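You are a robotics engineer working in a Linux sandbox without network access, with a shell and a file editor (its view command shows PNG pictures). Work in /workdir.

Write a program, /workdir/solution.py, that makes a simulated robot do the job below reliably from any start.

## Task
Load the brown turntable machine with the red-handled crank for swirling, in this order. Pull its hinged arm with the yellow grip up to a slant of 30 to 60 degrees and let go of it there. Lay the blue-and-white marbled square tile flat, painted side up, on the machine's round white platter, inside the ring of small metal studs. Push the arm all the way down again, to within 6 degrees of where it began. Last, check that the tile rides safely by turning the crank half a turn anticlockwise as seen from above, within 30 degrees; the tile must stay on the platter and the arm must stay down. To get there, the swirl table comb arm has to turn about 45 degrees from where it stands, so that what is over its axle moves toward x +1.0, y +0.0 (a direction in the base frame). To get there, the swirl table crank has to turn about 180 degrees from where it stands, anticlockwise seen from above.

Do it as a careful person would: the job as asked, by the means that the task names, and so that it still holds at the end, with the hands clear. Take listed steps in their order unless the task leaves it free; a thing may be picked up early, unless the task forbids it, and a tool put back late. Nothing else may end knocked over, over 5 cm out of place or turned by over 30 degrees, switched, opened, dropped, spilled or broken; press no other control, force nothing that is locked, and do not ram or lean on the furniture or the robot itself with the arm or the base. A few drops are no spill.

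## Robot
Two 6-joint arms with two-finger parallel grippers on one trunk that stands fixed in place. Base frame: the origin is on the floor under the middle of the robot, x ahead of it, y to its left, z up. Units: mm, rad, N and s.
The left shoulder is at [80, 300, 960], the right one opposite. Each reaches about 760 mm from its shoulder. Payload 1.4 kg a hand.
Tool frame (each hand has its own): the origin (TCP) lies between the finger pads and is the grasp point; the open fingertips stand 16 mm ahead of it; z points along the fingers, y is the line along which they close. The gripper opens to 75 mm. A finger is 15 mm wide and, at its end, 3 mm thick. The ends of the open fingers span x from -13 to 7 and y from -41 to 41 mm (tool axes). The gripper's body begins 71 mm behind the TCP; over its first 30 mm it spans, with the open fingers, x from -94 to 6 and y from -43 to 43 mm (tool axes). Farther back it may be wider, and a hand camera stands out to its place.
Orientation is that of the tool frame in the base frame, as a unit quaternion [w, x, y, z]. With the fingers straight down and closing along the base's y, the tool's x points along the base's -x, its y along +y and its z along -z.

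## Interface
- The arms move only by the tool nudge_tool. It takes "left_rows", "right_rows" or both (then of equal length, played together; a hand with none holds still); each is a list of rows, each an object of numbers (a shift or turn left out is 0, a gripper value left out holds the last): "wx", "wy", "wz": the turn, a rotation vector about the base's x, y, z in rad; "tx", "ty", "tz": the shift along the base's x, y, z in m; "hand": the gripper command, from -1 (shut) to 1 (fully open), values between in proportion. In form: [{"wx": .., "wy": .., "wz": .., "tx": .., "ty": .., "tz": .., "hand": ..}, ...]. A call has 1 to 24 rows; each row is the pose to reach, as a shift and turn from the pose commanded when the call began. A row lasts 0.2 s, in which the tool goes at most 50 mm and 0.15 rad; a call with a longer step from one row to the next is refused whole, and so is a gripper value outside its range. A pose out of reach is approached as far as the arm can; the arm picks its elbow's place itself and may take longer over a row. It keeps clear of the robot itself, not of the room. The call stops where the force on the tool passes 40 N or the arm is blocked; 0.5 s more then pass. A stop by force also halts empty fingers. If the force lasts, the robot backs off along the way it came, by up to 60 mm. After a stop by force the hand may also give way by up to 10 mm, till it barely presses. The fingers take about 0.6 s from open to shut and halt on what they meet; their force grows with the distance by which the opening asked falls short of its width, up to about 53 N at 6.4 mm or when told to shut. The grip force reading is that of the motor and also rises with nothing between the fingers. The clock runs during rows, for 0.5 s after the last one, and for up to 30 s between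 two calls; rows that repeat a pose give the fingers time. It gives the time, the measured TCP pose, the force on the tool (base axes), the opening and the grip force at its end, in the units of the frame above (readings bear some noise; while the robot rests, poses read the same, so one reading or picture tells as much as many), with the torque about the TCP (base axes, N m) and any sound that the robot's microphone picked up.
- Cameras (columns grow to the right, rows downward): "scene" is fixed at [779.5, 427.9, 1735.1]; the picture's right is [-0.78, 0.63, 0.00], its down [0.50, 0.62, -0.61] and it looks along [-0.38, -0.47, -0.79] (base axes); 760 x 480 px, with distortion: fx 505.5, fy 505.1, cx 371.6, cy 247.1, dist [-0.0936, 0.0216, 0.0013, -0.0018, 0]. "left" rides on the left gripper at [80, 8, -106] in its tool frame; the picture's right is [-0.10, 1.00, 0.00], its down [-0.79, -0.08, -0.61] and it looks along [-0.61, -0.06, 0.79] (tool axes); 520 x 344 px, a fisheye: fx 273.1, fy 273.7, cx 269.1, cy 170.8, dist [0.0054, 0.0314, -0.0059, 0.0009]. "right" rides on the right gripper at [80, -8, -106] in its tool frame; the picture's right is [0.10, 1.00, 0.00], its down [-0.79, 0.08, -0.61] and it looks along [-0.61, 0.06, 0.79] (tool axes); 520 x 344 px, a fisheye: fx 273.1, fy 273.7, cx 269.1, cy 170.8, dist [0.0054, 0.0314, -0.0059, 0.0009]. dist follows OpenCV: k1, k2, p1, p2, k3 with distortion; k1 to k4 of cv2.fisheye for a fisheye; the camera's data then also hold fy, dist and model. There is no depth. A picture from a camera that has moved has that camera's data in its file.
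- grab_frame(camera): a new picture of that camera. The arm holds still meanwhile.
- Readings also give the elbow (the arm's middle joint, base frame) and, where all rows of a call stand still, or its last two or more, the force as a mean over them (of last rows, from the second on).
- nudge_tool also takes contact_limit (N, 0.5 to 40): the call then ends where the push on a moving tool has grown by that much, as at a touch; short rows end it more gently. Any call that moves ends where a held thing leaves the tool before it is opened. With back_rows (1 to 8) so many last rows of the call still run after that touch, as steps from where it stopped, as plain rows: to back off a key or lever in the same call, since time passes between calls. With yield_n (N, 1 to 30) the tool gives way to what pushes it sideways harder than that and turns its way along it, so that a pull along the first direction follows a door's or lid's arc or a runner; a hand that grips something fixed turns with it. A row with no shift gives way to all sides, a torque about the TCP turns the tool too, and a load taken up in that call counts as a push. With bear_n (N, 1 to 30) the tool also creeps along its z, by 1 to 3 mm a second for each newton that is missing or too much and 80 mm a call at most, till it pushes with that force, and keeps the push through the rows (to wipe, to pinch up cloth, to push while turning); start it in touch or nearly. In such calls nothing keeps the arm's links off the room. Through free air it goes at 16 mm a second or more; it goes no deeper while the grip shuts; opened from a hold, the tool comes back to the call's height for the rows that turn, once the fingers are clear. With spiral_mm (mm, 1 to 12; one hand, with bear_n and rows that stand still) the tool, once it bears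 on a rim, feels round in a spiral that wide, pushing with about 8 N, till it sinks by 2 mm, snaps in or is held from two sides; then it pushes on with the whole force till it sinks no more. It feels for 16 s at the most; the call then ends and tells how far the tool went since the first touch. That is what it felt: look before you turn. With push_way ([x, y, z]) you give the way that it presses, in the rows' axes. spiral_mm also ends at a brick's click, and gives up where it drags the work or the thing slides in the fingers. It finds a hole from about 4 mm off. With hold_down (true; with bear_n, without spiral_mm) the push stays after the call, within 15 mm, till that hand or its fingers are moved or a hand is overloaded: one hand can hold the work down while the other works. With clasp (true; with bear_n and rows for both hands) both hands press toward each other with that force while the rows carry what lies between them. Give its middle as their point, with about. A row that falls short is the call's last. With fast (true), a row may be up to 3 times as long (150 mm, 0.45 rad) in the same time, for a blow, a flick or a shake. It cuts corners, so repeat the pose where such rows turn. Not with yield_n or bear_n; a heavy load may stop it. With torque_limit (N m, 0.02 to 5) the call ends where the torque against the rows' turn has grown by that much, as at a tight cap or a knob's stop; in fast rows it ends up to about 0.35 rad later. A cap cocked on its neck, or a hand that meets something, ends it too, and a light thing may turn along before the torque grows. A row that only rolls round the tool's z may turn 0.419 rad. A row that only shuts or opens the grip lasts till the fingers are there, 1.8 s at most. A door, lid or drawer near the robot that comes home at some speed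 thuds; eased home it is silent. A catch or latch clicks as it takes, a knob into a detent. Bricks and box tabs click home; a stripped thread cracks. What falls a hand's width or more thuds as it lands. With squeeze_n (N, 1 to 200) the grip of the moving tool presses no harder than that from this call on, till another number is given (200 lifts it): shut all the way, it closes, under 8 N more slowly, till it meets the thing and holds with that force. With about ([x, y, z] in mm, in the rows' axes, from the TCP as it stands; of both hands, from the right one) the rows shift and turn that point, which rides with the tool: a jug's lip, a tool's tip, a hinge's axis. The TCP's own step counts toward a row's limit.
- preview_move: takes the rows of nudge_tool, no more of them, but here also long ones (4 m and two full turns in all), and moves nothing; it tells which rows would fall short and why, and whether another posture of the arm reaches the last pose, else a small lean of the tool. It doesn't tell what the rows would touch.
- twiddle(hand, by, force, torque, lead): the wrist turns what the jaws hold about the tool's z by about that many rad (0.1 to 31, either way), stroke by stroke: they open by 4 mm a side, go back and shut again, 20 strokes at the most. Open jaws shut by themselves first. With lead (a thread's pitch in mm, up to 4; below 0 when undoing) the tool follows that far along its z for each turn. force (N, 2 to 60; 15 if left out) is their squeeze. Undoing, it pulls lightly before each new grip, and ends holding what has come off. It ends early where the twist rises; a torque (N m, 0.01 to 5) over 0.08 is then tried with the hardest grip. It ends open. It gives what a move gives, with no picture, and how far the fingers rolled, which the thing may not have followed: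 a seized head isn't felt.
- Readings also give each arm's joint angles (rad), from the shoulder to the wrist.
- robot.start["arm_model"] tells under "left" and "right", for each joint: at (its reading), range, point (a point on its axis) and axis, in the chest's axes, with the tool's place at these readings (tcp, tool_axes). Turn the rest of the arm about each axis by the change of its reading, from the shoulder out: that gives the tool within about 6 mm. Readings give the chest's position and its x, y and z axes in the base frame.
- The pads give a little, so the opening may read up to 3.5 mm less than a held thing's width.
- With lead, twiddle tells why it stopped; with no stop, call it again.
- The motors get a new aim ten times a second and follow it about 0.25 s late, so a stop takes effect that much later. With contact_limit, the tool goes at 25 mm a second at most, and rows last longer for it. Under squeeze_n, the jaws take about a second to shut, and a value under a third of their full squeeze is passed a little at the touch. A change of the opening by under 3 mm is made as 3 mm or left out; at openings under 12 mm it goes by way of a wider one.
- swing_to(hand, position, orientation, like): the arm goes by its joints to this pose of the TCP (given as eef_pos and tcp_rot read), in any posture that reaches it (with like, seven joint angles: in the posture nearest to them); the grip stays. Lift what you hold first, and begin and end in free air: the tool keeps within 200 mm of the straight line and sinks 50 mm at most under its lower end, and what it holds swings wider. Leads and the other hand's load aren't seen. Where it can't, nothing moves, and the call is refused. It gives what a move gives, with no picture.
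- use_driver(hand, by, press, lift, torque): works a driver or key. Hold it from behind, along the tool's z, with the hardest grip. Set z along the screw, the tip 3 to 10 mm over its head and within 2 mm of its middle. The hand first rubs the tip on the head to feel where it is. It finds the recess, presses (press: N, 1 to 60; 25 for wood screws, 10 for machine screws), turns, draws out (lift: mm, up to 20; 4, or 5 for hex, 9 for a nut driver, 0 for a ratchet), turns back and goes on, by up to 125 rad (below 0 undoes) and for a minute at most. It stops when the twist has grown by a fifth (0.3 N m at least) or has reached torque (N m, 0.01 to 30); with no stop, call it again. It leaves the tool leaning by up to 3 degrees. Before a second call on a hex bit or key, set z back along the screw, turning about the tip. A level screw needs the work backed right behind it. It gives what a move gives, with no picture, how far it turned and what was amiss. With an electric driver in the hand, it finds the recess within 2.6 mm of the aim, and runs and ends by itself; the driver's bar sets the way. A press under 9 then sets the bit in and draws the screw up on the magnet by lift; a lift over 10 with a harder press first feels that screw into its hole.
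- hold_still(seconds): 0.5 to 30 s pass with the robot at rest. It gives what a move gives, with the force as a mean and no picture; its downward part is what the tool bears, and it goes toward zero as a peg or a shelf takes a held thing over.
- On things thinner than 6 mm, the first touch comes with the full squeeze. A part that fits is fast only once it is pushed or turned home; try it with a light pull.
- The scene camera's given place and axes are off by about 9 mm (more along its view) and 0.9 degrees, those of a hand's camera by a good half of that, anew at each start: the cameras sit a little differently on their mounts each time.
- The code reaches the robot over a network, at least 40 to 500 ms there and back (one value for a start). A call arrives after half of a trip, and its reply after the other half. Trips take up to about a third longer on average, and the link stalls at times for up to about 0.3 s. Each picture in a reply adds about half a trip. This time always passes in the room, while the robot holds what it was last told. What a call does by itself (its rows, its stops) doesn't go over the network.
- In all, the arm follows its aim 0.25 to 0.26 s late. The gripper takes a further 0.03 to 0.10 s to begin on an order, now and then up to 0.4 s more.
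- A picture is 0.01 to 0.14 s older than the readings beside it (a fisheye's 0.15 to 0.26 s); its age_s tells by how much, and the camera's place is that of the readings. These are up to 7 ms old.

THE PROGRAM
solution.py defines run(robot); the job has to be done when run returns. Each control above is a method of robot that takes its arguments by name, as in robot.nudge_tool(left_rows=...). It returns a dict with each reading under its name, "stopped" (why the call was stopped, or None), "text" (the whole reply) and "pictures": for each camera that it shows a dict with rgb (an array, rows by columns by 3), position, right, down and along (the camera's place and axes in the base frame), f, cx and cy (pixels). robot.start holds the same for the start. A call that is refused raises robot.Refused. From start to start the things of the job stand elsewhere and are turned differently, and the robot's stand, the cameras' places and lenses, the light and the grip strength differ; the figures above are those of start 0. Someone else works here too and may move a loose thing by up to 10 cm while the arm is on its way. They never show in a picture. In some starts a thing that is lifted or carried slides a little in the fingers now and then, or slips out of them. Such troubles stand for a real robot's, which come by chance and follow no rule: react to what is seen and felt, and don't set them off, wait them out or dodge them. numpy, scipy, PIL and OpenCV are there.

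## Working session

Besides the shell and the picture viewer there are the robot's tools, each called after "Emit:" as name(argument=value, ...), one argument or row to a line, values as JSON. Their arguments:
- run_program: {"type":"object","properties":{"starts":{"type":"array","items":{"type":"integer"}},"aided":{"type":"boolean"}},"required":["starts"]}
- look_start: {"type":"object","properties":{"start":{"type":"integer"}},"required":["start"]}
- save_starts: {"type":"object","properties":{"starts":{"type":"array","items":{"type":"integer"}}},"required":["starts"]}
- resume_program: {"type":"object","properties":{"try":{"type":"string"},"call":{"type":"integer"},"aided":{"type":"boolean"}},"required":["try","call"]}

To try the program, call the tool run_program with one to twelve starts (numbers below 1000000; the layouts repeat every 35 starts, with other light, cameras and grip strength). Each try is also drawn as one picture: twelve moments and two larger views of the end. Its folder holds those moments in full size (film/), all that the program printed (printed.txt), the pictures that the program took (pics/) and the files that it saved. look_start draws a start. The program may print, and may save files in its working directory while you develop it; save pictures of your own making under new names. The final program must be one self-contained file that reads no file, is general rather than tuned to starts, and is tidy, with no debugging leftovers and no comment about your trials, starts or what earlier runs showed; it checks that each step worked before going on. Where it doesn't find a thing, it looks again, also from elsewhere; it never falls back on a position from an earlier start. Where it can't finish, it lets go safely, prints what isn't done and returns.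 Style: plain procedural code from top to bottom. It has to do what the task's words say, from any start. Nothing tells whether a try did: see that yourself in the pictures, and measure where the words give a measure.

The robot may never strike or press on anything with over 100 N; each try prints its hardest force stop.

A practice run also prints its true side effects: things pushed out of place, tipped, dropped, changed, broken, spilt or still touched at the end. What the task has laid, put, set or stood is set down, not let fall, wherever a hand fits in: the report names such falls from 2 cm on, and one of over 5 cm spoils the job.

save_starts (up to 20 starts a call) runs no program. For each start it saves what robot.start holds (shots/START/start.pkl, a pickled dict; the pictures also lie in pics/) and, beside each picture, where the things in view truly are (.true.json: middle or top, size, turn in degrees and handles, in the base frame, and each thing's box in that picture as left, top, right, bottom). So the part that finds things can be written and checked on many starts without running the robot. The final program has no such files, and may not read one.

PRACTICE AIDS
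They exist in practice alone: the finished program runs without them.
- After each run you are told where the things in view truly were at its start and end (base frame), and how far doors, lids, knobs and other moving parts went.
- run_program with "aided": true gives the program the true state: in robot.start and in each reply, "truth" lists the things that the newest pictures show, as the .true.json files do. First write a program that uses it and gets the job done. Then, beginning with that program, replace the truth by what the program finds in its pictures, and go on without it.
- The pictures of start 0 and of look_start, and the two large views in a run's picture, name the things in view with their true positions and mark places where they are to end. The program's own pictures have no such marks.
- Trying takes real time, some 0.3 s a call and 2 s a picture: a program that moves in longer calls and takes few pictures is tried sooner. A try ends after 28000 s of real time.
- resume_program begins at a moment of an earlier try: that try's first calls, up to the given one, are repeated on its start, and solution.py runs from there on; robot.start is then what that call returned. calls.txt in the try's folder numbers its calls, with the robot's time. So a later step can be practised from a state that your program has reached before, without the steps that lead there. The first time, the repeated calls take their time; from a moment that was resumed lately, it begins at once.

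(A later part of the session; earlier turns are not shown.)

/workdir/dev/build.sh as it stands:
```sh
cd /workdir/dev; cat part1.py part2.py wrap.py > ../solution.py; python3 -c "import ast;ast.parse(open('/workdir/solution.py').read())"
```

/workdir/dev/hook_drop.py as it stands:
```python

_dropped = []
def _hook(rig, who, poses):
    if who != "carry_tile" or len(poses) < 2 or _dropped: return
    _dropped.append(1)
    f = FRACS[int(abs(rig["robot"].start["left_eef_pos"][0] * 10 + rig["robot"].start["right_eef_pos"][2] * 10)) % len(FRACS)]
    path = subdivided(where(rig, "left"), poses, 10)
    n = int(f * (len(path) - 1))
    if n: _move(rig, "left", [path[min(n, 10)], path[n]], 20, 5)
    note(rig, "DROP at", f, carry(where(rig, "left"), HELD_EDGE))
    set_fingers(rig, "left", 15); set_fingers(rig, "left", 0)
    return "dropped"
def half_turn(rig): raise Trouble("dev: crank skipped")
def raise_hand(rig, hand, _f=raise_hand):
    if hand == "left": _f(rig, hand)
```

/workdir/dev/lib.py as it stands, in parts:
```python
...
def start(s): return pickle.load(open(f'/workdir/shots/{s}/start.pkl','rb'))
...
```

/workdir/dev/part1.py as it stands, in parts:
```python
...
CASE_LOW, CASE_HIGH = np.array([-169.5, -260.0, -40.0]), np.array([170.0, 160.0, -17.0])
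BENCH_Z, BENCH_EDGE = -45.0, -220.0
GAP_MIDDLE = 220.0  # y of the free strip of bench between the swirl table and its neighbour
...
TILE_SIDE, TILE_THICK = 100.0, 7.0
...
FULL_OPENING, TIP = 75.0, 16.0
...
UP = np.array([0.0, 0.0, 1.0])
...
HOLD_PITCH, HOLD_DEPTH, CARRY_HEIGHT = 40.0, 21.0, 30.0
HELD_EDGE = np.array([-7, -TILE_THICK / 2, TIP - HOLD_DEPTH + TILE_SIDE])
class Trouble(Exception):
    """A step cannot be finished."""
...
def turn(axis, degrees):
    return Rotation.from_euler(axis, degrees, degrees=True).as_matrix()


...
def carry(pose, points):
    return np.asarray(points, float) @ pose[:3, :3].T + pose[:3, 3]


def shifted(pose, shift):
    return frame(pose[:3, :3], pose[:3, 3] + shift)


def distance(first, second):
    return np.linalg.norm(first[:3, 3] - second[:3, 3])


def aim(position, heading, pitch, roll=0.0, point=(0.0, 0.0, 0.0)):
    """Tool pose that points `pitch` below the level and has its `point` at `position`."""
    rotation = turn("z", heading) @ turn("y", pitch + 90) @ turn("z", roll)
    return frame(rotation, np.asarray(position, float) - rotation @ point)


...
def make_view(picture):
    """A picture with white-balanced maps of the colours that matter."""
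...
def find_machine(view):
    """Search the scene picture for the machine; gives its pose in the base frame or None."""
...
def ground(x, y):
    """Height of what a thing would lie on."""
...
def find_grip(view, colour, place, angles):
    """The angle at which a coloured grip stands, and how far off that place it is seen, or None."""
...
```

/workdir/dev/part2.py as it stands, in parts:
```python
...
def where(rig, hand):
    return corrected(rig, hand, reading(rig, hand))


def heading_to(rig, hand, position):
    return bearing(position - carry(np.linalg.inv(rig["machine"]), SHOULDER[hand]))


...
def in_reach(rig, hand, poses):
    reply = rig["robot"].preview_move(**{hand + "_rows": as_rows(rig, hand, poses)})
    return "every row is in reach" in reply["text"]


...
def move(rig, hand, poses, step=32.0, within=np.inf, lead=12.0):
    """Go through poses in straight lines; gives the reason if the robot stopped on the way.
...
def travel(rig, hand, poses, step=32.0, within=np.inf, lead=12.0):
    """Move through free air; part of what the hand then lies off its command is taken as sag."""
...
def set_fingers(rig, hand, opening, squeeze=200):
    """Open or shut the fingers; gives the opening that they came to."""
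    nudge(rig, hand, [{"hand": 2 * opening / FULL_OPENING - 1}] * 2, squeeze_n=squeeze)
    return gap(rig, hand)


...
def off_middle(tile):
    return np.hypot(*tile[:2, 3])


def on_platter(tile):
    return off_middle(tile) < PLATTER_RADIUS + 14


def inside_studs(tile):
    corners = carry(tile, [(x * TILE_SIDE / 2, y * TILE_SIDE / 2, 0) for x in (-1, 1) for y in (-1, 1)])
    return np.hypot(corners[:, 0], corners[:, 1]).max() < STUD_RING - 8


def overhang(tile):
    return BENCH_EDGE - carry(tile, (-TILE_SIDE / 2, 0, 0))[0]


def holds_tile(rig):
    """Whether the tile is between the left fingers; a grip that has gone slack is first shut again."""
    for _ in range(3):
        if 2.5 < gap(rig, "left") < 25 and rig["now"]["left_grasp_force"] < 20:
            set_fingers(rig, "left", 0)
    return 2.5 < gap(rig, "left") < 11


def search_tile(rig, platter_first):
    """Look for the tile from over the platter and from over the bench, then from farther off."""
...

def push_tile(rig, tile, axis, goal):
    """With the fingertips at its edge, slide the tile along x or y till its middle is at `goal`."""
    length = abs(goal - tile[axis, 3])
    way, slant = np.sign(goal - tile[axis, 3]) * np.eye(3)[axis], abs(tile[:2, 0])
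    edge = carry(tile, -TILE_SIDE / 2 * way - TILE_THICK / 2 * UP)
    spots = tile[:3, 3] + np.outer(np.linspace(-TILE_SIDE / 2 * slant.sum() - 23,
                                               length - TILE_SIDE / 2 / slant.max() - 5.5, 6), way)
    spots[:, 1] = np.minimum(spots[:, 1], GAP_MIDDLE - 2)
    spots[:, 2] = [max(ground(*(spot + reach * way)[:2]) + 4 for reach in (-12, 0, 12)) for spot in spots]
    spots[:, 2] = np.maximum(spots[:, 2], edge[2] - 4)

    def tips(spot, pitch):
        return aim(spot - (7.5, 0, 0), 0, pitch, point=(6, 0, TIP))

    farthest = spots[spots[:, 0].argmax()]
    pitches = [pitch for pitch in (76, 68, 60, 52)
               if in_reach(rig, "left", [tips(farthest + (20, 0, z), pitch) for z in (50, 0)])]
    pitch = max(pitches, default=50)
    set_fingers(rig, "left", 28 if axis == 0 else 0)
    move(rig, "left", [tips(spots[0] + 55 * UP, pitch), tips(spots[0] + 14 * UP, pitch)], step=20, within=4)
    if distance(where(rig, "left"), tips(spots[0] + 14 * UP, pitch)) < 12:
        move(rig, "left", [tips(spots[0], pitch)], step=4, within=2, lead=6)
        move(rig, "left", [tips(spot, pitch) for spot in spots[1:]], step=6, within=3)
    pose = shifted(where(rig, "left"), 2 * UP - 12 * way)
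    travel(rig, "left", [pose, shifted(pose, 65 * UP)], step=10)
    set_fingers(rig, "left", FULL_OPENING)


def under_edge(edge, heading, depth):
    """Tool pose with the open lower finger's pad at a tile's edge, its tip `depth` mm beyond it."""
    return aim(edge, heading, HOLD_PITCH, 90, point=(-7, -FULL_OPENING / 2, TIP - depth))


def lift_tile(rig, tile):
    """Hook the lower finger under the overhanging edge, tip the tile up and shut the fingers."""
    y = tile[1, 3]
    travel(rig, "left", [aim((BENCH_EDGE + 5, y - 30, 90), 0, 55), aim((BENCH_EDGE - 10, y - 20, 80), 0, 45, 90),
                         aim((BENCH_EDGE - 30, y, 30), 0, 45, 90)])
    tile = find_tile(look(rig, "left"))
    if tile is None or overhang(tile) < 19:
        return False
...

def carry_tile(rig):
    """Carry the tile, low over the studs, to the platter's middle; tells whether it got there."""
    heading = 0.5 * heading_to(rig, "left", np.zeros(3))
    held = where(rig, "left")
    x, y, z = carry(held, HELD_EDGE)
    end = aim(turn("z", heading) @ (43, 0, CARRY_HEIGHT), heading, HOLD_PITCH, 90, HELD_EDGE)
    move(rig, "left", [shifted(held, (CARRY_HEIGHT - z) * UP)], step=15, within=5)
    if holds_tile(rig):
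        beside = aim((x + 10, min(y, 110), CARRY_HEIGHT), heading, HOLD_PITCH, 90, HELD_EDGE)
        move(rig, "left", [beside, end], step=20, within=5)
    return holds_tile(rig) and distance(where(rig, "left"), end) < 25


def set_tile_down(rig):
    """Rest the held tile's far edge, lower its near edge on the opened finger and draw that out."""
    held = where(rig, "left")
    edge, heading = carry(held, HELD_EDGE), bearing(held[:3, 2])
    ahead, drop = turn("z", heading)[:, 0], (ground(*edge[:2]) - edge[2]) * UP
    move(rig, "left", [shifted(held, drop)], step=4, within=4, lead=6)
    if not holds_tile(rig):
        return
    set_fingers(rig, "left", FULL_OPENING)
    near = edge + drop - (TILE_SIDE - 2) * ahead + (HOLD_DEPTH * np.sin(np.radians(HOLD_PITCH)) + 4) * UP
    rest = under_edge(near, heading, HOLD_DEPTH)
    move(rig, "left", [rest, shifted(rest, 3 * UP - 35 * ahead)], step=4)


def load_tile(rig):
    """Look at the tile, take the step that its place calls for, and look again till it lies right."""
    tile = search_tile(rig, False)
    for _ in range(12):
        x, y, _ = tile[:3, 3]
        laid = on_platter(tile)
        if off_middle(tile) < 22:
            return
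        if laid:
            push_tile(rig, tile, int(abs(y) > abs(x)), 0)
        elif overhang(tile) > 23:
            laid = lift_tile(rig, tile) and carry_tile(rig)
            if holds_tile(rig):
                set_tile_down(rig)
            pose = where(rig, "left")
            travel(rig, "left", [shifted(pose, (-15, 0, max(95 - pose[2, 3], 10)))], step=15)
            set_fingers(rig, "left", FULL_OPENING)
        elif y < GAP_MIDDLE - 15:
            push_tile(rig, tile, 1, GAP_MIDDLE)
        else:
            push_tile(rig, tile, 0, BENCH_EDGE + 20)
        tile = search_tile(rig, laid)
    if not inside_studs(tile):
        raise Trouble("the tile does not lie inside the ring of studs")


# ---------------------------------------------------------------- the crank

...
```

```bash
cd /workdir; f(){ awk -v a=$2 -v b=$3 '$1+0>=a && $1+0<=b && ($3=="l"||$2=="pic")' runs/015_start$1/log.txt | sed 's/load_tile//; s/  */ /g; s/comb .*//' | cut -c1-135; }; echo 3; f 3 133 150; echo 14; f 14 78 105; echo 11; f 11 119 139
```

```text
3
133 pic left TRUE tile (array([-35., 4., 3.]), 178.0, 0) 
138 159.1 l set_fingers/push_tile/lo n 2 lead[1.1 0.1 4.8] -> [-119.2 53.4 104.1] F[-1.6 -0.2 -1.9] gap 27.6 0N 
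139 161.0 l push_tile/ n 7 lead[ 0. -0.3 -3.1] -> [-120.4 3.8 37.4] F[ 3.6 -1.9 1.7] gap 27.6 0N 
140 162.4 l push_tile/ n 4 lead[-0.2 0.1 -6.4] -> [-120.2 3.4 26.7] F[1.8 0. 1.4] gap 27.6 0N 
141 163.3 l push_tile/ n 2 lead[-0.3 0.2 -8. ] -> [-120.3 3.3 22.3] F[ 0.3 -0.3 2.8] gap 27.6 0N 
142 166.1 l push_tile/ n11 lead[ 0.8 0.2 -5.3] -> [-68.9 3.2 25.6] F[-8.9 4. -3.7] gap 27.6 0N 
143 166.9 l push_tile/ n 1 lead[ 0.4 1. -9.8] -> [-67.8 2.7 24.9] F[-4.6 1.5 0. ] gap 27.6 0N 
144 167.6 l push_tile/ n 1 lead[ -2.3 2.4 -14.1] -> [-65.4 2.1 24.6] F[ 3.8 -2.2 4.9] gap 27.6 0N 
145 168.4 l push_tile/ n 1 lead[ -4.6 3.3 -15.7] -> [-65.5 2.2 24.4] F[ 4.7 -3. 4.9] gap 27.6 0N 
146 170.8 l travel/push_tile/load_ti n 9 lead[-0.1 -1.4 4.9] -> [-77.4 3.6 86.5] F[-6.3 4.2 -6.2] gap 27.6 0N 
147 172.1 l set_fingers/push_tile/lo n 2 lead[-0.6 -0.7 -0.2] -> [-76.9 3.3 90.1] F[ 2.7 -1. 0. ] gap 75.0 0N 
148 173.6 l travel/search_tile/load_ n 4 lead[-0.7 1.5 6.8] -> [-117.3 48.5 105.2] F[ 3.2 -1.4 0.5] gap 75.0 0N 
150 pic left TRUE tile (array([-34., 4., 3.]), 178.0, 0) 
14
 78 123.6 l travel/search_tile/load_ n 6 lead[ 2.2 -1.3 -2.9] -> [-120.2 51.3 114.9] F[ 0.4 -0.1 0.5] gap 74.8 0N 
 80 pic left TRUE tile (array([-36., 21., 3.]), 165.0, 0) 
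 85 128.8 l set_fingers/push_tile/lo n 2 lead[ 0.6 -0.5 -2.2] -> [-120.9 49.9 116.1] F[-3.6 2.6 -1.8] gap 28.0 0N 
 86 131.1 l push_tile/ n 7 lead[ 1.6 0.8 -4.9] -> [-132.4 20.2 39.7] F[ 1.6 -0.3 2.6] gap 28.0 0N 
 87 132.1 l push_tile/ n 1 lead[ 1. 1.5 -5.6] -> [-130.2 20.2 35.6] F[ 0.3 -0.9 1.5] gap 28.0 0N 
 88 133.6 l push_tile/ n 3 lead[ 0.8 1.5 -5.2] -> [-131.5 19.5 26. ] F[2.3 0.2 1.8] gap 28.0 0N 
 89 135.0 l push_tile/ n 2 lead[ 0.6 2.6 -6. ] -> [-130.6 19.8 21.7] F[ 0. -1. 2.4] gap 28.0 0N 
 90 138.8 l push_tile/ n15 lead[ 0.8 1.6 -2.9] -> [-68.4 19.4 23.7] F[-10.4 5.5 -3.1] gap 28.0 0N 
 91 139.9 l push_tile/ n 1 lead[ 0.6 2. -5.2] -> [-67.5 20.6 23.2] F[-2.2 0. 0.3] gap 28.0 0N 
 92 142.6 l travel/push_tile/load_ti n 9 lead[ 1. -0.9 -1.4] -> [-80.5 21.5 91.6] F[-5.8 5.3 -4.6] gap 28.0 0N 
 93 144.0 l set_fingers/push_tile/lo n 2 lead[ 0.2 -0.9 -1.2] -> [-80. 21.8 91.8] F[ 0.7 -0.6 1.5] gap 74.7 0N 
 94 145.7 l travel/search_tile/load_ n 4 lead[-3.1 2.7 4.1] -> [-114.9 47.3 107.9] F[ 2.3 -3. 1.4] gap 74.7 0N 
 96 pic left TRUE tile (array([35., 7., 3.]), 165.0, 0) 
101 150.7 l set_fingers/push_tile/lo n 2 lead[-2. 1.8 2.8] -> [-115.7 45.4 107.8] F[ 2.7 -1.2 0.1] gap 27.8 0N 
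102 153.0 l push_tile/ n15 lead[107. -17.8 -49.8] -> [-0.8 24.1 83.9] F[ 1.5 -1.7 2.4] gap 27.9 0N row 7 (row 7: the arm can't take tha
103 154.0 l push_tile/ n 7 lead[111.9 -16.6 -76. ] -> [ 5. 21.2 105.1] F[-2.5 0.3 1.1] gap 27.9 0N row 1 (row 1: the arm can't take tha
104 155.1 l push_tile/ n 7 lead[111.2 -16.1 -77.5] -> [ 4.8 21. 104.9] F[-0.7 -0.5 2.9] gap 27.9 0N row 1 (row 1: the arm can't take th
105 156.1 l push_tile/ n 7 lead[109.7 -15. -77.6] -> [ 6.3 19.9 104.9] F[-4.4 0.1 5.6] gap 27.8 0N row 1 (row 1: the arm can't take tha
11
119 pic left TRUE tile (array([-67., 206., -26.]), -95.0, 17) 
124 160.3 l set_fingers/push_tile/lo n 2 lead[0.2 0.9 2.7] -> [-174.5 203.1 65.9] F[ 2.3 -0.6 1.1] gap 27.9 0N 
125 163.4 l push_tile/ n12 lead[ 0.1 -0.2 -6.5] -> [ -0.2 206.4 2.5] F[ 7.1 -1. 2.3] gap 27.9 0N 
126 164.2 l push_tile/ n 1 lead[-0.1 0.7 -7.8] -> [ -0. 205.4 -2.6] F[0.5 0.1 2. ] gap 27.9 0N 
127 165.3 l push_tile/ n 2 lead[-0.3 0.5 -8.7] -> [ 0.2 205.7 -9.3] F[ 1. -0.9 1.7] gap 27.9 0N 
128 166.4 l push_tile/ n 2 lead[-0.6 1.1 -8. ] -> [ 0.2 205.5 -15.9] F[1. 0.6 1.2] gap 27.9 0N 
129 167.3 l push_tile/ n 1 lead[-0.6 0.6 -7.6] -> [ 0.1 206.5 -16.3] F[-0.4 -0.8 1.2] gap 27.9 0N 
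130 172.8 l push_tile/ n24 lead[-7.2 0.4 -3.2] -> [-118.4 205.8 -14.8] F[ 5. -0.4 2.3] gap 27.9 0N 
131 174.7 l push_tile/ n 6 lead[-8.8 -0.1 -5.7] -> [-148.2 206.3 -12.3] F[4.7 0.2 1.7] gap 27.9 0N 
132 175.8 l push_tile/ n 2 lead[-13.8 -0.2 -11.6] -> [-151.9 206.3 -12. ] F[ 6.3 -1. 2.2] gap 27.9 0N 
133 176.7 l push_tile/ n 1 lead[-14.2 0.3 -12.9] -> [-151.9 205.8 -12.8] F[0.8 0.7 2.3] gap 27.9 0N 
134 177.5 l push_tile/ n 1 lead[-13.9 -0.3 -13.3] -> [-151.9 206.8 -12.7] F[ 2.6 -1.1 2.2] gap 27.9 0N 
135 180.4 l travel/push_tile/load_ti n11 lead[ 1.6 -0.2 7.8] -> [-141.5 206.9 46.5] F[-0.4 -0.9 -2.7] gap 27.9 0N 
136 181.9 l set_fingers/push_tile/lo n 2 lead[ 1.8 -0.2 4.1] -> [-142.2 207. 47.9] F[-0.3 -0.1 -1.8] gap 74.7 0N 
137 183.6 l travel/search_tile/load_ n 5 lead[ 2.1 0.1 -3.2] -> [-177.1 204.9 73.2] F[-8.1 -0.8 -4.8] gap 74.7 0N 
139 pic left TRUE tile (array([-464., 199., -922.]), -102.0, 180) 
```

```bash
cd /workdir/dev; cat probe.py | head -40; grep "# machine" ../runs/015_start3/log.txt; grep -A1 "^150 pic" ../runs/015_start3/log.txt; sed -n 148,151p ../runs/015_start3/calls.txt
```

```text
np.set_printoptions(precision=1, suppress=True, linewidth=200)
def note(rig, *a): pass
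def run(robot):
    rig = {"robot": robot, "now": robot.start, "machine": frame(np.eye(3), [605.5, 103.4, 928.])}
    rig["now"] = robot.hold_still(seconds=0.5)
    pic = robot.grab_frame(camera="left")["pictures"]["left"]
    given = np.linalg.inv(reading(rig, "left")) @ camera_pose(pic)
    rig["left"] = {"given mount": given, "mount": frame(given[:3, :3], [84.4,7.5,-102.1]), "shots": [0] * 6, "located": True, "command": reading(rig, "left"),
                   "error": frame(Rotation.from_rotvec(np.radians([-1.5, -1.5, -0.4])).as_matrix(), [-7.8, 4, 8.9])}
    def tr(tag):
        t = {x["name"]: x for x in robot.grab_frame(camera="left")["truth"]}.get("ceramic tile")
        print(tag, carry(where(rig, "left"), (0, 0, 16)), rig["now"]["left_force"], t and (np.array(t["centre"]) - [610, 100, 925], t["yaw"]))
    set_fingers(rig, "left", 0)
    for pitch, roll, press, start, way in [(55, 0, 8, (-20, 10), (-35, 0)), (55, 0, 14, (-20, 10), (0, 30)), (40, 90, 10, (-10, 15), (30, -20))]:
        def tips(xy, z): return aim((*xy, z), -12, pitch, roll, (0, 0, TIP))
        travel(rig, "left", [tips(start, 60)])
        travel(rig, "left", [tips(start, 22)], step=10, within=3)
        move(rig, "left", [tips(start, 7 - press)], step=4); tr("press")
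        move(rig, "left", [tips(np.add(start, way), 7 - press)], step=4); tr("drag")
        p = where(rig, "left"); travel(rig, "left", [p, shifted(p, 50 * UP)], step=10); tr("up")
   # machine [596.6 114.1 928.5]
150 pic left TRUE tile (array([-34.,   4.,   3.]), 178.0, 0) comb 42.0 crank -1.1
   # look left True 113/0.74 113/0.74 rot [ 1.7 -3.4 -0.2] pos [-17.    9.2  10.1] mount [  78.5    0.7 -108.2]
148 173.6 s nudge_tool
149 174.7 s hold_still
150 174.7 s grab_frame
151 174.9 s preview_move
```

```bash
cd /workdir/dev; cp part2.py part2_v3.py; cp part1.py part1_v3.py; python3 - <<'E'
s=open('part2.py').read()
a=s.index('def push_tile'); b=s.index('def under_edge')
s=s[:a]+'''def push_tile(rig, tile, axis, goal):
    """With the fingertips at its edge, slide the tile along x or y till its middle is at `goal`."""
    length = abs(goal - tile[axis, 3])
    way, slant = np.sign(goal - tile[axis, 3]) * np.eye(3)[axis], abs(tile[:2, 0])
    edge = carry(tile, -TILE_SIDE / 2 * way - TILE_THICK / 2 * UP)
    spots = tile[:3, 3] + np.outer(np.linspace(-TILE_SIDE / 2 * slant.sum() - 23,
                                               length - TILE_SIDE / 2 / slant.max() - 5.5, 5), way)
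    spots[:, 1] = np.minimum(spots[:, 1], GAP_MIDDLE - 2)
    spots[:, 2] = [max(ground(*(spot + reach * way)[:2]) + 4 for reach in (-12, 0, 12)) for spot in spots]
    spots[:, 2] = np.maximum(spots[:, 2], edge[2] - 4)

    def tips(spot, pitch):
        return aim(spot - (7.5, 0, 0), 0, pitch, point=(6, 0, TIP))

    pitch = next((pitch for pitch in (76, 68, 60)
                  if in_reach(rig, "left", [tips(spots[0] + (20, 0, z), pitch) for z in (50, 0)])), 52)
    set_fingers(rig, "left", 28 if axis == 0 else 0)
    move(rig, "left", [tips(spots[0] + 55 * UP, pitch), tips(spots[0] + 14 * UP, pitch)], step=20, within=4)
    for spot, last, within in zip(spots, [spots[0] + 14 * UP, *spots], (2, 20, 20, 20, 3)):
        if distance(where(rig, "left"), tips(last, pitch)) > 20:
            break
        move(rig, "left", [tips(spot, pitch)], step=5, within=within, lead=6 if within == 2 else 12)
    pose = shifted(where(rig, "left"), 2 * UP - 12 * way)
    travel(rig, "left", [pose, shifted(pose, 65 * UP)], step=10)
    set_fingers(rig, "left", FULL_OPENING)


def drag_tile(rig, tile):
    """Press the shut fingertips lightly on the tile and draw it toward the platter's middle."""
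    heading = 0.5 * heading_to(rig, "left", np.zeros(3))
    stroke = -tile[:3, 3] * (1, 1, 0) * min(1.5, 55 / off_middle(tile))
    first = carry(tile, TILE_THICK / 2 * UP - stroke @ tile[:3, :3] * (0.4, 0.4, 0))

    def tips(shift):
        return aim(first + shift, heading, HOLD_PITCH, 90, (0, 0, TIP))

    set_fingers(rig, "left", 0)
    travel(rig, "left", [tips((-30, 0, 70)), tips(18 * UP)], step=20, within=4)
    move(rig, "left", [tips(-12 * UP), tips(stroke - 12 * UP)], step=4)
    pose = where(rig, "left")
    travel(rig, "left", [pose, shifted(pose, (-30, 0, 70))], step=12)
    set_fingers(rig, "left", FULL_OPENING)


'''+s[b:]
a=s.index('def carry_tile'); b=s.index('def set_tile_down')
s=s[:a]+'''def carry_tile(rig):
    """Carry the tile to the platter's middle, low and away from the bench's edge; tells if it got there."""
    heading = 0.5 * heading_to(rig, "left", np.zeros(3))
    held = where(rig, "left")
    x, y, z = carry(held, HELD_EDGE)
    beside = aim((-75, 160, CARRY_HEIGHT), heading / 2, HOLD_PITCH, 90, HELD_EDGE)
    end = aim(turn("z", heading) @ (43, 0, CARRY_HEIGHT), heading, HOLD_PITCH, 90, HELD_EDGE)
    move(rig, "left", [shifted(held, (-90 - x, 0, CASE_HIGH[2] + 17 - z))], step=15, within=5)
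    if holds_tile(rig):
        move(rig, "left", [beside, end], step=20, within=5)
    return holds_tile(rig) and distance(where(rig, "left"), end) < 25


'''+s[b:]
a=s.index('def load_tile'); b=s.index('# ---------------------------------------------------------------- the crank')
s=s[:a]+'''def load_tile(rig):
    """Look at the tile, take the step that its place calls for, and look again till it lies right."""
    tile = search_tile(rig, False)
    for _ in range(14):
        _, y, z = tile[:3, 3]
        laid = on_platter(tile)
        if off_middle(tile) < 22:
            return
        if laid:
            drag_tile(rig, tile)
        elif overhang(tile) > 23:
            laid = lift_tile(rig, tile) and carry_tile(rig)
            if holds_tile(rig):
                set_tile_down(rig)
            pose = where(rig, "left")
            travel(rig, "left", [shifted(pose, (-15, 0, max(95 - pose[2, 3], 10)))], step=15)
            set_fingers(rig, "left", FULL_OPENING)
        elif y < GAP_MIDDLE - 10 or (y < GAP_MIDDLE and z > BENCH_Z + 14):
            push_tile(rig, tile, 1, GAP_MIDDLE + 3)
        else:
            push_tile(rig, tile, 0, BENCH_EDGE + 20)
        tile = search_tile(rig, laid)
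    if not inside_studs(tile):
        raise Trouble("the tile does not lie inside the ring of studs")


'''+s[b:]
open('part2.py','w').write(s)
E
sed -i 's/    if n: _move(rig, "left", \[path\[min(n, 10)\], path\[n\]\], 20, 5)/    if n: _move(rig, "left", [path[min(n, 6)], path[n]], 20, 5)/; s/set_fingers(rig, "left", 15); set/set_fingers(rig, "left", 18); set/' hook_drop.py
bash build.sh; (echo "FRACS=[0,0.12,0.25,0.37,0.5,0.65,0.85]"; cat hook_drop.py) >> ../solution.py
cat > crank0.py <<'E'
from lib import *
exec(open('part1.py').read())
for s in range(35):
    v=make_view(start(s)['pictures']['scene']); m=find_machine(v)
    g=find_grip(v,'red',crank_grip,np.arange(-180,180)); print(s, None if g is None else '%d/%.0f'%(g[0],np.linalg.norm(g[1])),end='; ')
E
python3 crank0.py
```

```text
0 2/3; 1 2/3; 2 2/2; 3 5/3; 4 3/2; 5 2/1; 6 3/2; 7 -2/2; 8 0/3; 9 1/3; 10 3/3; 11 -2/1; 12 1/3; 13 2/0; 14 0/3; 15 2/1; 16 2/1; 17 4/2; 18 1/2; 19 0/1; 20 2/2; 21 2/3; 22 -1/2; 23 0/3; 24 4/2; 25 1/2; 26 0/2; 27 0/1; 28 1/3; 29 2/0; 30 1/2; 31 -3/2; 32 -2/2; 33 1/2; 34 2/2; 
```

Emit:
run_program(
  starts=[12,13,8,7,11,3,14],
  aided=true,
)

```text
start 12: the program ran to its end; ended at 202 s after 138 calls; force stops 0; side effects: none; picture: runs/016_start12/film.png
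truly, at the start (base frame, mm): swirl table comb arm middle [616.0, 0.0, 982.0], turned to -0.0 degrees (shut 0.0, open 95.0); ceramic tile middle [430.0, 220.0, 887.0], turned -180.0 degrees; swirl table platter top top [560.0, 0.0, 925.0], turned -90.0 degrees; swirl table crank middle [460.0, -231.0, 935.0], turned to 0.0 degrees (shut 0.0, open 360.0); spin art machine speed dial middle [359.0, 500.0, 948.0], turned to 0.0 degrees (shut 0.0, open 120.0); spin art machine lid middle [594.0, 499.0, 1076.0], turned to -0.0 degrees (shut 0.0, open 100.0); spin art machine platter middle [600.0, 500.0, 1033.0], turned to 0.0 degrees (shut 0.0, open 360.0); tilt table deck middle [568.0, -550.0, 1008.0], turned to 0.0 degrees (shut 0.0, open 28.0); swirl table platter middle [560.0, 0.0, 919.0], turned to 0.0 degrees (shut 0.0, open 360.0)
truly, at the end (base frame, mm): swirl table comb arm middle [616.0, 0.0, 982.0], turned to -0.0 degrees (shut 0.0, open 95.0); ceramic tile middle [577.0, 3.0, 928.0], turned -17.0 degrees; swirl table platter top top [560.0, 0.0, 925.0], turned -91.0 degrees; swirl table crank middle [460.0, -231.0, 935.0], turned to -1.2 degrees (shut 0.0, open 360.0); swirl table platter middle [560.0, 0.0, 919.0], turned to -0.6 degrees (shut 0.0, open 360.0); tilt table deck middle [568.0, -550.0, 1008.0], turned to 0.0 degrees (shut 0.0, open 28.0); spin art machine lid middle [594.0, 499.0, 1076.0], turned to -0.0 degrees (shut 0.0, open 100.0); spin art machine platter middle [600.0, 500.0, 1033.0], turned to 0.0 degrees (shut 0.0, open 360.0)
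truly, parts that move: swirl table comb arm turns from 0 (shut) to 95 (open) degrees: -0 at the start, -0 to 43.1 on the way, -0 at the end; swirl table crank turns from 0 (shut) to 360 (open) degrees: 0 at the start, -1.2 to 0 on the way, -1.2 at the end; spin art machine speed dial turns from 0 (shut) to 120 (open) degrees: 0 at the start, 0 to 0 on the way, 0 at the end; spin art machine lid turns from 0 (shut) to 100 (open) degrees: -0 at the start, -0 to -0 on the way, -0 at the end; spin art machine platter turns from 0 (shut) to 360 (open) degrees: 0 at the start, 0 to 0 on the way, 0 at the end; tilt table deck turns from 0 (shut) to 28 (open) degrees: 0 at the start, 0 to 0 on the way, 0 at the end; swirl table platter turns from 0 (shut) to 360 (open) degrees: 0 at the start, -0.6 to 0 on the way, -0.6 at the end; spin art machine power switch turns from 0 (shut) to 50 (open) degrees: -0 at the start, -0 to -0 on the way, -0 at the end
Stopped, as dev: crank skipped. Not done: turning the crank, the last check.

start 13: the program ran to its end; ended at 229 s after 184 calls; force stops 0; side effects: none; picture: runs/016_start13/film.png
truly, at the start (base frame, mm): swirl table comb arm middle [666.0, 50.0, 982.0], turned to -0.0 degrees (shut 0.0, open 95.0); ceramic tile middle [478.0, 270.0, 887.0], turned -180.0 degrees; swirl table platter top top [610.0, 50.0, 925.0], turned -90.0 degrees; swirl table crank middle [510.0, -181.0, 935.0], turned to 0.0 degrees (shut 0.0, open 360.0); spin art machine power switch middle [408.0, 430.0, 943.0], turned to -0.0 degrees (shut 0.0, open 50.0); spin art machine speed dial middle [409.0, 550.0, 948.0], turned to 0.0 degrees (shut 0.0, open 120.0); tilt table deck middle [618.0, -500.0, 1008.0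], turned to 0.0 degrees (shut 0.0, open 28.0); swirl table platter middle [610.0, 50.0, 919.0], turned to 0.0 degrees (shut 0.0, open 360.0)
truly, at the end (base frame, mm): swirl table comb arm middle [666.0, 50.0, 982.0], turned to -0.0 degrees (shut 0.0, open 95.0); ceramic tile middle [604.0, 52.0, 928.0], turned 167.0 degrees; swirl table platter top top [610.0, 50.0, 925.0], turned -92.0 degrees; swirl table crank middle [509.0, -181.0, 935.0], turned to -3.3 degrees (shut 0.0, open 360.0); swirl table platter middle [610.0, 50.0, 919.0], turned to -1.7 degrees (shut 0.0, open 360.0); tilt table deck middle [618.0, -500.0, 1008.0], turned to 0.0 degrees (shut 0.0, open 28.0); spin art machine lid middle [644.0, 549.0, 1076.0], turned to -0.0 degrees (shut 0.0, open 100.0); spin art machine platter middle [650.0, 550.0, 1033.0], turned to 0.0 degrees (shut 0.0, open 360.0)
truly, parts that move: swirl table comb arm turns from 0 (shut) to 95 (open) degrees: -0 at the start, -0 to 44.8 on the way, -0 at the end; swirl table crank turns from 0 (shut) to 360 (open) degrees: 0 at the start, -3.3 to 0 on the way, -3.3 at the end; spin art machine power switch turns from 0 (shut) to 50 (open) degrees: -0 at the start, -0 to -0 on the way, -0 at the end; spin art machine speed dial turns from 0 (shut) to 120 (open) degrees: 0 at the start, 0 to 0 on the way, 0 at the end; tilt table deck turns from 0 (shut) to 28 (open) degrees: 0 at the start, 0 to 0 on the way, 0 at the end; swirl table platter turns from 0 (shut) to 360 (open) degrees: 0 at the start, -1.7 to 0 on the way, -1.7 at the end; spin art machine lid turns from 0 (shut) to 100 (open) degrees: -0 at the start, -0 to -0 on the way, -0 at the end; spin art machine platter turns from 0 (shut) to 360 (open) degrees: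 0 at the start, 0 to 0 on the way, 0 at the end
Stopped, as dev: crank skipped. Not done: turning the crank, the last check.

start 8: the program ran to its end; ended at 376 s after 316 calls; force stops 0; side effects: marbled tile doesn't lie flat; picture: runs/016_start8/film.png
truly, at the start (base frame, mm): swirl table comb arm middle [666.0, 0.0, 982.0], turned to -0.0 degrees (shut 0.0, open 95.0); ceramic tile middle [478.0, 220.0, 887.0], turned -180.0 degrees; swirl table platter top top [610.0, 0.0, 925.0], turned -90.0 degrees; swirl table crank middle [510.0, -231.0, 935.0], turned to 0.0 degrees (shut 0.0, open 360.0); spin art machine power switch middle [408.0, 380.0, 943.0], turned to -0.0 degrees (shut 0.0, open 50.0); spin art machine speed dial middle [409.0, 500.0, 948.0], turned to 0.0 degrees (shut 0.0, open 120.0); tilt table deck middle [618.0, -550.0, 1008.0], turned to 0.0 degrees (shut 0.0, open 28.0); spin art machine platter middle [650.0, 500.0, 1033.0], turned to 0.0 degrees (shut 0.0, open 360.0); swirl table platter middle [610.0, 0.0, 919.0], turned to 0.0 degrees (shut 0.0, open 360.0); spin art machine lid middle [644.0, 499.0, 1076.0], turned to -0.0 degrees (shut 0.0, open 100.0)
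truly, at the end (base frame, mm): swirl table comb arm middle [705.0, 0.0, 1066.0], turned to 44.2 degrees (shut 0.0, open 95.0); ceramic tile middle [507.0, 209.0, 895.0], turned -90.0 degrees; swirl table platter top top [610.0, 0.0, 925.0], turned -92.0 degrees; swirl table crank middle [509.0, -231.0, 935.0], turned to -4.2 degrees (shut 0.0, open 360.0); spin art machine power switch middle [408.0, 380.0, 943.0], turned to -0.0 degrees (shut 0.0, open 50.0); spin art machine speed dial middle [409.0, 500.0, 948.0], turned to 0.0 degrees (shut 0.0, open 120.0); swirl table platter middle [610.0, 0.0, 919.0], turned to -2.1 degrees (shut 0.0, open 360.0); spin art machine lid middle [644.0, 499.0, 1076.0], turned to -0.0 degrees (shut 0.0, open 100.0); spin art machine platter middle [650.0, 500.0, 1033.0], turned to 0.0 degrees (shut 0.0, open 360.0); tilt table deck middle [618.0, -550.0, 1008.0], turned to 0.0 degrees (shut 0.0, open 28.0)
truly, parts that move: swirl table comb arm turns from 0 (shut) to 95 (open) degrees: -0 at the start, -0 to 44.5 on the way, 44.2 at the end; swirl table crank turns from 0 (shut) to 360 (open) degrees: 0 at the start, -4.2 to 0.2 on the way, -4.2 at the end; spin art machine power switch turns from 0 (shut) to 50 (open) degrees: -0 at the start, -0 to -0 on the way, -0 at the end; spin art machine speed dial turns from 0 (shut) to 120 (open) degrees: 0 at the start, 0 to 0 on the way, 0 at the end; tilt table deck turns from 0 (shut) to 28 (open) degrees: 0 at the start, 0 to 0 on the way, 0 at the end; spin art machine platter turns from 0 (shut) to 360 (open) degrees: 0 at the start, 0 to 0 on the way, 0 at the end; swirl table platter turns from 0 (shut) to 360 (open) degrees: 0 at the start, -2.1 to 0.1 on the way, -2.1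 at the end; spin art machine lid turns from 0 (shut) to 100 (open) degrees: -0 at the start, -0 to -0 on the way, -0 at the end
Stopped, as the tile does not lie inside the ring of studs. Not done: laying the tile, lowering the arm, turning the crank, the last check.

start 7: the program ran to its end; ended at 378 s after 324 calls; force stops 0; side effects: marbled tile doesn't lie flat; picture: runs/016_start7/film.png
truly, at the start (base frame, mm): swirl table comb arm middle [666.0, 100.0, 982.0], turned to -0.0 degrees (shut 0.0, open 95.0); ceramic tile middle [481.0, 320.0, 887.0], turned -180.0 degrees; swirl table platter top top [610.0, 100.0, 925.0], turned -90.0 degrees; swirl table crank middle [510.0, -131.0, 935.0], turned to 0.0 degrees (shut 0.0, open 360.0); spin art machine power switch middle [408.0, 480.0, 943.0], turned to -0.0 degrees (shut 0.0, open 50.0); spin art machine speed dial middle [409.0, 600.0, 948.0], turned to 0.0 degrees (shut 0.0, open 120.0); tilt table deck middle [618.0, -450.0, 1008.0], turned to 0.0 degrees (shut 0.0, open 28.0); swirl table platter middle [610.0, 100.0, 919.0], turned to 0.0 degrees (shut 0.0, open 360.0)
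truly, at the end (base frame, mm): swirl table comb arm middle [704.0, 100.0, 1065.0], turned to 43.3 degrees (shut 0.0, open 95.0); ceramic tile middle [535.0, 309.0, 895.0], turned 180.0 degrees; swirl table platter top top [610.0, 100.0, 925.0], turned -113.0 degrees; swirl table crank middle [504.0, -128.0, 935.0], turned to -45.2 degrees (shut 0.0, open 360.0); spin art machine power switch middle [408.0, 480.0, 943.0], turned to -0.0 degrees (shut 0.0, open 50.0); swirl table platter middle [610.0, 100.0, 919.0], turned to -22.6 degrees (shut 0.0, open 360.0); spin art machine speed dial middle [409.0, 600.0, 948.0], turned to 0.0 degrees (shut 0.0, open 120.0); tilt table deck middle [618.0, -450.0, 1008.0], turned to 0.0 degrees (shut 0.0, open 28.0); spin art machine lid middle [644.0, 599.0, 1076.0], turned to -0.0 degrees (shut 0.0, open 100.0); spin art machine platter middle [650.0, 600.0, 1033.0], turned to 0.0 degrees (shut 0.0, open 360.0)
truly, parts that move: swirl table comb arm turns from 0 (shut) to 95 (open) degrees: -0 at the start, -0 to 43.4 on the way, 43.3 at the end; swirl table crank turns from 0 (shut) to 360 (open) degrees: 0 at the start, -45.2 to 0 on the way, -45.2 at the end; spin art machine power switch turns from 0 (shut) to 50 (open) degrees: -0 at the start, -0 to -0 on the way, -0 at the end; spin art machine speed dial turns from 0 (shut) to 120 (open) degrees: 0 at the start, 0 to 0 on the way, 0 at the end; tilt table deck turns from 0 (shut) to 28 (open) degrees: 0 at the start, 0 to 0 on the way, 0 at the end; swirl table platter turns from 0 (shut) to 360 (open) degrees: 0 at the start, -22.6 to 0 on the way, -22.6 at the end; spin art machine lid turns from 0 (shut) to 100 (open) degrees: -0 at the start, -0 to -0 on the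 way, -0 at the end; spin art machine platter turns from 0 (shut) to 360 (open) degrees: 0 at the start, 0 to 0 on the way, 0 at the end
Stopped, as the tile does not lie inside the ring of studs. Not done: laying the tile, lowering the arm, turning the crank, the last check.

start 11: the program ran to its end; ended at 373 s after 198 calls; force stops 0; side effects: none; picture: runs/016_start11/film.png
truly, at the start (base frame, mm): swirl table comb arm middle [666.0, 100.0, 982.0], turned to -0.0 degrees (shut 0.0, open 95.0); ceramic tile middle [474.0, 320.0, 887.0], turned -180.0 degrees; swirl table platter top top [610.0, 100.0, 925.0], turned -90.0 degrees; swirl table crank middle [510.0, -131.0, 935.0], turned to 0.0 degrees (shut 0.0, open 360.0); spin art machine power switch middle [408.0, 480.0, 943.0], turned to -0.0 degrees (shut 0.0, open 50.0); tilt table deck middle [618.0, -450.0, 1008.0], turned to 0.0 degrees (shut 0.0, open 28.0); swirl table platter middle [610.0, 100.0, 919.0], turned to 0.0 degrees (shut 0.0, open 360.0)
truly, at the end (base frame, mm): swirl table comb arm middle [666.0, 100.0, 982.0], turned to -0.0 degrees (shut 0.0, open 95.0); ceramic tile middle [609.0, 125.0, 928.0], turned 155.0 degrees; swirl table platter top top [610.0, 100.0, 925.0], turned -91.0 degrees; swirl table crank middle [510.0, -131.0, 935.0], turned to -1.5 degrees (shut 0.0, open 360.0); spin art machine power switch middle [408.0, 480.0, 943.0], turned to -0.0 degrees (shut 0.0, open 50.0); swirl table platter middle [610.0, 100.0, 919.0], turned to -0.8 degrees (shut 0.0, open 360.0); tilt table deck middle [618.0, -450.0, 1008.0], turned to 0.0 degrees (shut 0.0, open 28.0); spin art machine lid middle [644.0, 599.0, 1076.0], turned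 to -0.0 degrees (shut 0.0, open 100.0); spin art machine platter middle [650.0, 600.0, 1033.0], turned to 0.0 degrees (shut 0.0, open 360.0)
truly, parts that move: swirl table comb arm turns from 0 (shut) to 95 (open) degrees: -0 at the start, -0 to 42.7 on the way, -0 at the end; swirl table crank turns from 0 (shut) to 360 (open) degrees: 0 at the start, -1.5 to 0 on the way, -1.5 at the end; spin art machine power switch turns from 0 (shut) to 50 (open) degrees: -0 at the start, -0 to -0 on the way, -0 at the end; tilt table deck turns from 0 (shut) to 28 (open) degrees: 0 at the start, 0 to 0 on the way, 0 at the end; swirl table platter turns from 0 (shut) to 360 (open) degrees: 0 at the start, -0.8 to 0 on the way, -0.8 at the end; spin art machine speed dial turns from 0 (shut) to 120 (open) degrees: 0 at the start, 0 to 0 on the way, 0 at the end; spin art machine lid turns from 0 (shut) to 100 (open) degrees: -0 at the start, -0 to -0 on the way, -0 at the end; spin art machine platter turns from 0 (shut) to 360 (open) degrees: 0 at the start, 0 to 0 on the way, 0 at the end
Stopped, as dev: crank skipped. Not done: turning the crank, the last check.

start 3: the program ran to its end; ended at 285 s after 176 calls; force stops 0; side effects: none; picture: runs/016_start3/film.png
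truly, at the start (base frame, mm): swirl table comb arm middle [666.0, 100.0, 982.0], turned to -0.0 degrees (shut 0.0, open 95.0); ceramic tile middle [486.0, 320.0, 887.0], turned -180.0 degrees; swirl table platter top top [610.0, 100.0, 925.0], turned -90.0 degrees; swirl table crank middle [510.0, -131.0, 935.0], turned to 0.0 degrees (shut 0.0, open 360.0); spin art machine power switch middle [408.0, 480.0, 943.0], turned to -0.0 degrees (shut 0.0, open 50.0); spin art machine speed dial middle [409.0, 600.0, 948.0], turned to 0.0 degrees (shut 0.0, open 120.0); tilt table deck middle [618.0, -450.0, 1008.0], turned to 0.0 degrees (shut 0.0, open 28.0); swirl table platter middle [610.0, 100.0, 919.0], turned to 0.0 degrees (shut 0.0, open 360.0)
truly, at the end (base frame, mm): swirl table comb arm middle [666.0, 100.0, 982.0], turned to -0.0 degrees (shut 0.0, open 95.0); ceramic tile middle [610.0, 118.0, 928.0], turned 171.0 degrees; swirl table platter top top [610.0, 100.0, 925.0], turned -90.0 degrees; swirl table crank middle [510.0, -131.0, 935.0], turned to -0.8 degrees (shut 0.0, open 360.0); swirl table platter middle [610.0, 100.0, 919.0], turned to -0.4 degrees (shut 0.0, open 360.0); tilt table deck middle [618.0, -450.0, 1008.0], turned to 0.0 degrees (shut 0.0, open 28.0); spin art machine lid middle [644.0, 599.0, 1076.0], turned to -0.0 degrees (shut 0.0, open 100.0); spin art machine platter middle [650.0, 600.0, 1033.0], turned to 0.0 degrees (shut 0.0, open 360.0)
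truly, parts that move: swirl table comb arm turns from 0 (shut) to 95 (open) degrees: -0 at the start, -0 to 42 on the way, -0 at the end; swirl table crank turns from 0 (shut) to 360 (open) degrees: 0 at the start, -0.8 to 0 on the way, -0.8 at the end; spin art machine power switch turns from 0 (shut) to 50 (open) degrees: -0 at the start, -0 to -0 on the way, -0 at the end; spin art machine speed dial turns from 0 (shut) to 120 (open) degrees: 0 at the start, 0 to 0 on the way, 0 at the end; tilt table deck turns from 0 (shut) to 28 (open) degrees: 0 at the start, 0 to 0 on the way, 0 at the end; swirl table platter turns from 0 (shut) to 360 (open) degrees: 0 at the start, -0.4 to 0 on the way, -0.4 at the end; spin art machine lid turns from 0 (shut) to 100 (open) degrees: -0 at the start, -0 to -0 on the way, -0 at the end; spin art machine platter turns from 0 (shut) to 360 (open) degrees: 0 at the start, 0 to 0 on the way, 0 at the end
Stopped, as dev: crank skipped. Not done: turning the crank, the last check.

start 14: the program ran to its end; ended at 246 s after 134 calls; force stops 0; side effects: none; picture: runs/016_start14/film.png
truly, at the start (base frame, mm): swirl table comb arm middle [616.0, 50.0, 982.0], turned to -0.0 degrees (shut 0.0, open 95.0); ceramic tile middle [439.0, 270.0, 887.0], turned -180.0 degrees; swirl table platter top top [560.0, 50.0, 925.0], turned -90.0 degrees; swirl table crank middle [460.0, -181.0, 935.0], turned to 0.0 degrees (shut 0.0, open 360.0); spin art machine power switch middle [358.0, 430.0, 943.0], turned to -0.0 degrees (shut 0.0, open 50.0); swirl table platter middle [560.0, 50.0, 919.0], turned to 0.0 degrees (shut 0.0, open 360.0); tilt table deck middle [568.0, -500.0, 1008.0], turned to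 0.0 degrees (shut 0.0, open 28.0)
truly, at the end (base frame, mm): swirl table comb arm middle [616.0, 50.0, 982.0], turned to -0.0 degrees (shut 0.0, open 95.0); ceramic tile middle [557.0, 69.0, 928.0], turned 165.0 degrees; swirl table platter top top [560.0, 50.0, 925.0], turned -90.0 degrees; swirl table crank middle [460.0, -181.0, 935.0], turned to 0.3 degrees (shut 0.0, open 360.0); tilt table deck middle [568.0, -500.0, 1008.0], turned to 0.0 degrees (shut 0.0, open 28.0); swirl table platter middle [560.0, 50.0, 919.0], turned to 0.2 degrees (shut 0.0, open 360.0); spin art machine lid middle [594.0, 549.0, 1076.0], turned to -0.0 degrees (shut 0.0, open 100.0); spin art machine platter middle [600.0, 550.0, 1033.0], turned to 0.0 degrees (shut 0.0, open 360.0)
truly, parts that move: swirl table comb arm turns from 0 (shut) to 95 (open) degrees: -0 at the start, -0 to 42.8 on the way, -0 at the end; swirl table crank turns from 0 (shut) to 360 (open) degrees: 0 at the start, -0.1 to 0.4 on the way, 0.3 at the end; spin art machine power switch turns from 0 (shut) to 50 (open) degrees: -0 at the start, -0 to -0 on the way, -0 at the end; swirl table platter turns from 0 (shut) to 360 (open) degrees: 0 at the start, 0 to 0.2 on the way, 0.2 at the end; tilt table deck turns from 0 (shut) to 28 (open) degrees: 0 at the start, 0 to 0 on the way, 0 at the end; spin art machine lid turns from 0 (shut) to 100 (open) degrees: -0 at the start, -0 to -0 on the way, -0 at the end; spin art machine platter turns from 0 (shut) to 360 (open) degrees: 0 at the start, 0 to 0 on the way, 0 at the end; spin art machine speed dial turns from 0 (shut) to 120 (open) degrees: 0 at the start, 0 to 0 on the way, 0 at the end
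Stopped, as dev: crank skipped. Not done: turning the crank, the last check.
```

```bash
cd /workdir; for s in 12 13 8 7 11 3 14; do echo "== $s $(grep DROP runs/016_start$s/log.txt)"; sed -n '/DROP/,$p' runs/016_start$s/log.txt | grep "TRUE tile (" | sed 's/ pic.*array(\[/:/; s/\]),/ /; s/) comb.*//; s/\.0//g; s/[ ]//g; s/\.//g' | awk -F: '$2!=p{printf "%s ",$0} {p=$2}' | cut -c1-420; echo; done; f(){ awk -v a=$2 -v b=$3 '$1+0>=a && $1+0<=b && ($3=="l"||$2=="pic")' runs/016_start$1/log.txt | sed 's/load_tile//; s/  */ /g; s/comb .*//' | cut -c1-115; }; f 8 185 205
```

```text
== 12    # DROP at 0 [-91.4 218.   -1.8]
63:-60,218,-380,180 87:-193,212,-381,175 96:-183,212,-180,157 100:-122,213,301,138 103:17,3,55-17,138 108:21,1,34-17,141 111:17,3,3-17,180 

== 13    # DROP at 0.12 [-84.8 185.7  13.1]
74:-79,207,5159,29 77:-87,212,-24168,13 100:-84,217,-38172,0 118:-191,211,-38-180,5 134:-205,212,-39-180,8 145:-195,210,-20-179,21 149:-130,208,34-179,42 152:3,0,62167,42 154:2,0,36167,42 157:-6,2,3167,0 

== 8    # DROP at 0.25 [-77.7 159.   26.5]
71:-117,190,-21-130,17 90:-113,191,-21-126,17 109:-111,192,-21-122,17 130:-103,209,-26-92,18 152:-103,209,-30-90,14 

== 7    # DROP at 0.37 [-59.6 135.9  28.2]
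75:-78,144,32165,34 81:-76,190,-19-176,27 116:-76,195,-24-174,19 169:-75,209,-30-180,13 188:-75,209,-30-180,14 263:-75,209,-30180,14 

== 11    # DROP at 0.5 [-38.4 103.6  27.7]
65:-66,99,13162,0 77:-56,91,12161,7 86:-47,83,11157,7 95:-38,75,10155,7 104:-31,67,9154,6 113:-24,59,3153,0 122:-19,54,3153,0 131:-15,49,3153,0 140:-11,44,3154,0 149:-8,39,3154,0 158:-4,33,3155,0 167:-2,28,3155,0 176:-1,25,3155,0 

== 3    # DROP at 0.65 [-14.6  71.7  28.5]
70:-40,69,35171,40 73:-50,70,10170,7 90:-42,63,9170,7 99:-32,56,9171,6 108:-24,48,3171,0 117:-17,42,3171,0 126:-10,36,3171,0 135:-5,29,3171,0 145:-2,23,3171,0 154:0,18,3171,0 

== 14    # DROP at 0.85 [12.2 29.2 27.4]
65:-17,33,36166,41 68:-28,36,3166,0 85:-20,31,3166,0 94:-11,25,3165,0 103:-7,21,3165,0 112:-3,19,3165,0 

185 225.2 l push_tile/ n 3 lead[-1.9 18.5 -5.1] -> [-108.7 160.7 6.5] F[ 5.1 -5.4 3. ] gap 0.0 41N 
186 226.1 l push_tile/ n 1 lead[-2. 18.4 -5.5] -> [-108.7 160.7 6.4] F[ 4.2 -6. 2.9] gap 0.0 41N 
187 227.0 l push_tile/ n 1 lead[-2. 18.3 -5.7] -> [-108.8 160.7 6.4] F[ 4. -4.4 2. ] gap 0.0 41N 
188 229.8 l travel/push_tile/load_ti n11 lead[ 2.5 -2.4 -3.2] -> [-111.3 151.1 76.6] F[-8.9 3.2 -5.4] gap 0.0 41N 
189 232.2 l set_fingers/push_tile/lo n 2 lead[ 1.7 -2. -3.3] -> [-111.2 151.4 77.7] F[0.7 0.3 0.2] gap 74.8 0N 
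190 233.5 l travel/search_tile/load_ n 3 lead[-1. 1.1 2.4] -> [-174. 203.9 67.6] F[-4.8 0.1 -3.1] gap 74.8 0N 
192 pic left TRUE tile (array([-103., 209., -30.]), -90.0, 14) 
195 236.7 l set_fingers/push_tile/lo n 2 lead[-0. -0.1 1.4] -> [-174.8 204.6 68.5] F[ 0.6 -0.4 -0.1] gap 0.0 43N 
196 239.0 l push_tile/ n 8 lead[ 1.6 -2. 1.3] -> [-110.8 138. 16.8] F[-3.5 2.2 -1.4] gap 0.0 44N 
197 240.2 l push_tile/ n 3 lead[ 1.7 -1. -3.6] -> [-110.9 137. 7.7] F[ 5. -2.6 3.9] gap 0.0 44N 
198 241.0 l push_tile/ n 1 lead[ 3.5 -2. -6.9] -> [-110.9 137. 7.4] F[ 5.1 -2.3 5.3] gap 0.0 44N 
199 241.8 l push_tile/ n 1 lead[ 4.3 -2.6 -8.3] -> [-110.8 137.1 7.2] F[1.2 0.3 3.5] gap 0.0 44N 
200 242.7 l push_tile/ n 1 lead[ 4.3 -2.7 -8.3] -> [-110.8 137.1 7.3] F[ 1.4 -0.3 3.9] gap 0.0 44N 
201 243.9 l push_tile/ n 3 lead[ 1.2 3.8 -3.3] -> [-110.4 140.1 7.4] F[ 4.6 -2.4 3.3] gap 0.0 45N 
202 244.9 l push_tile/ n 2 lead[ 0.6 10.2 -3.3] -> [-109.9 141.6 7.4] F[ 5.2 -4.8 3.7] gap 0.0 44N 
203 245.9 l push_tile/ n 2 lead[-0.2 12.9 -3.2] -> [-109.1 146.7 7.3] F[ 6.8 -5.6 4.3] gap 0.0 44N 
204 247.2 l push_tile/ n 2 lead[-0.6 16.1 -3.1] -> [-108.8 151.4 7.2] F[ 4.3 -5.2 4. ] gap 0.0 44N 
205 248.4 l push_tile/ n 3 lead[-2. 18.8 -5.1] -> [-107.7 160.5 7. ] F[ 4.9 -5.5 3. ] gap 0.0 44N 
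```

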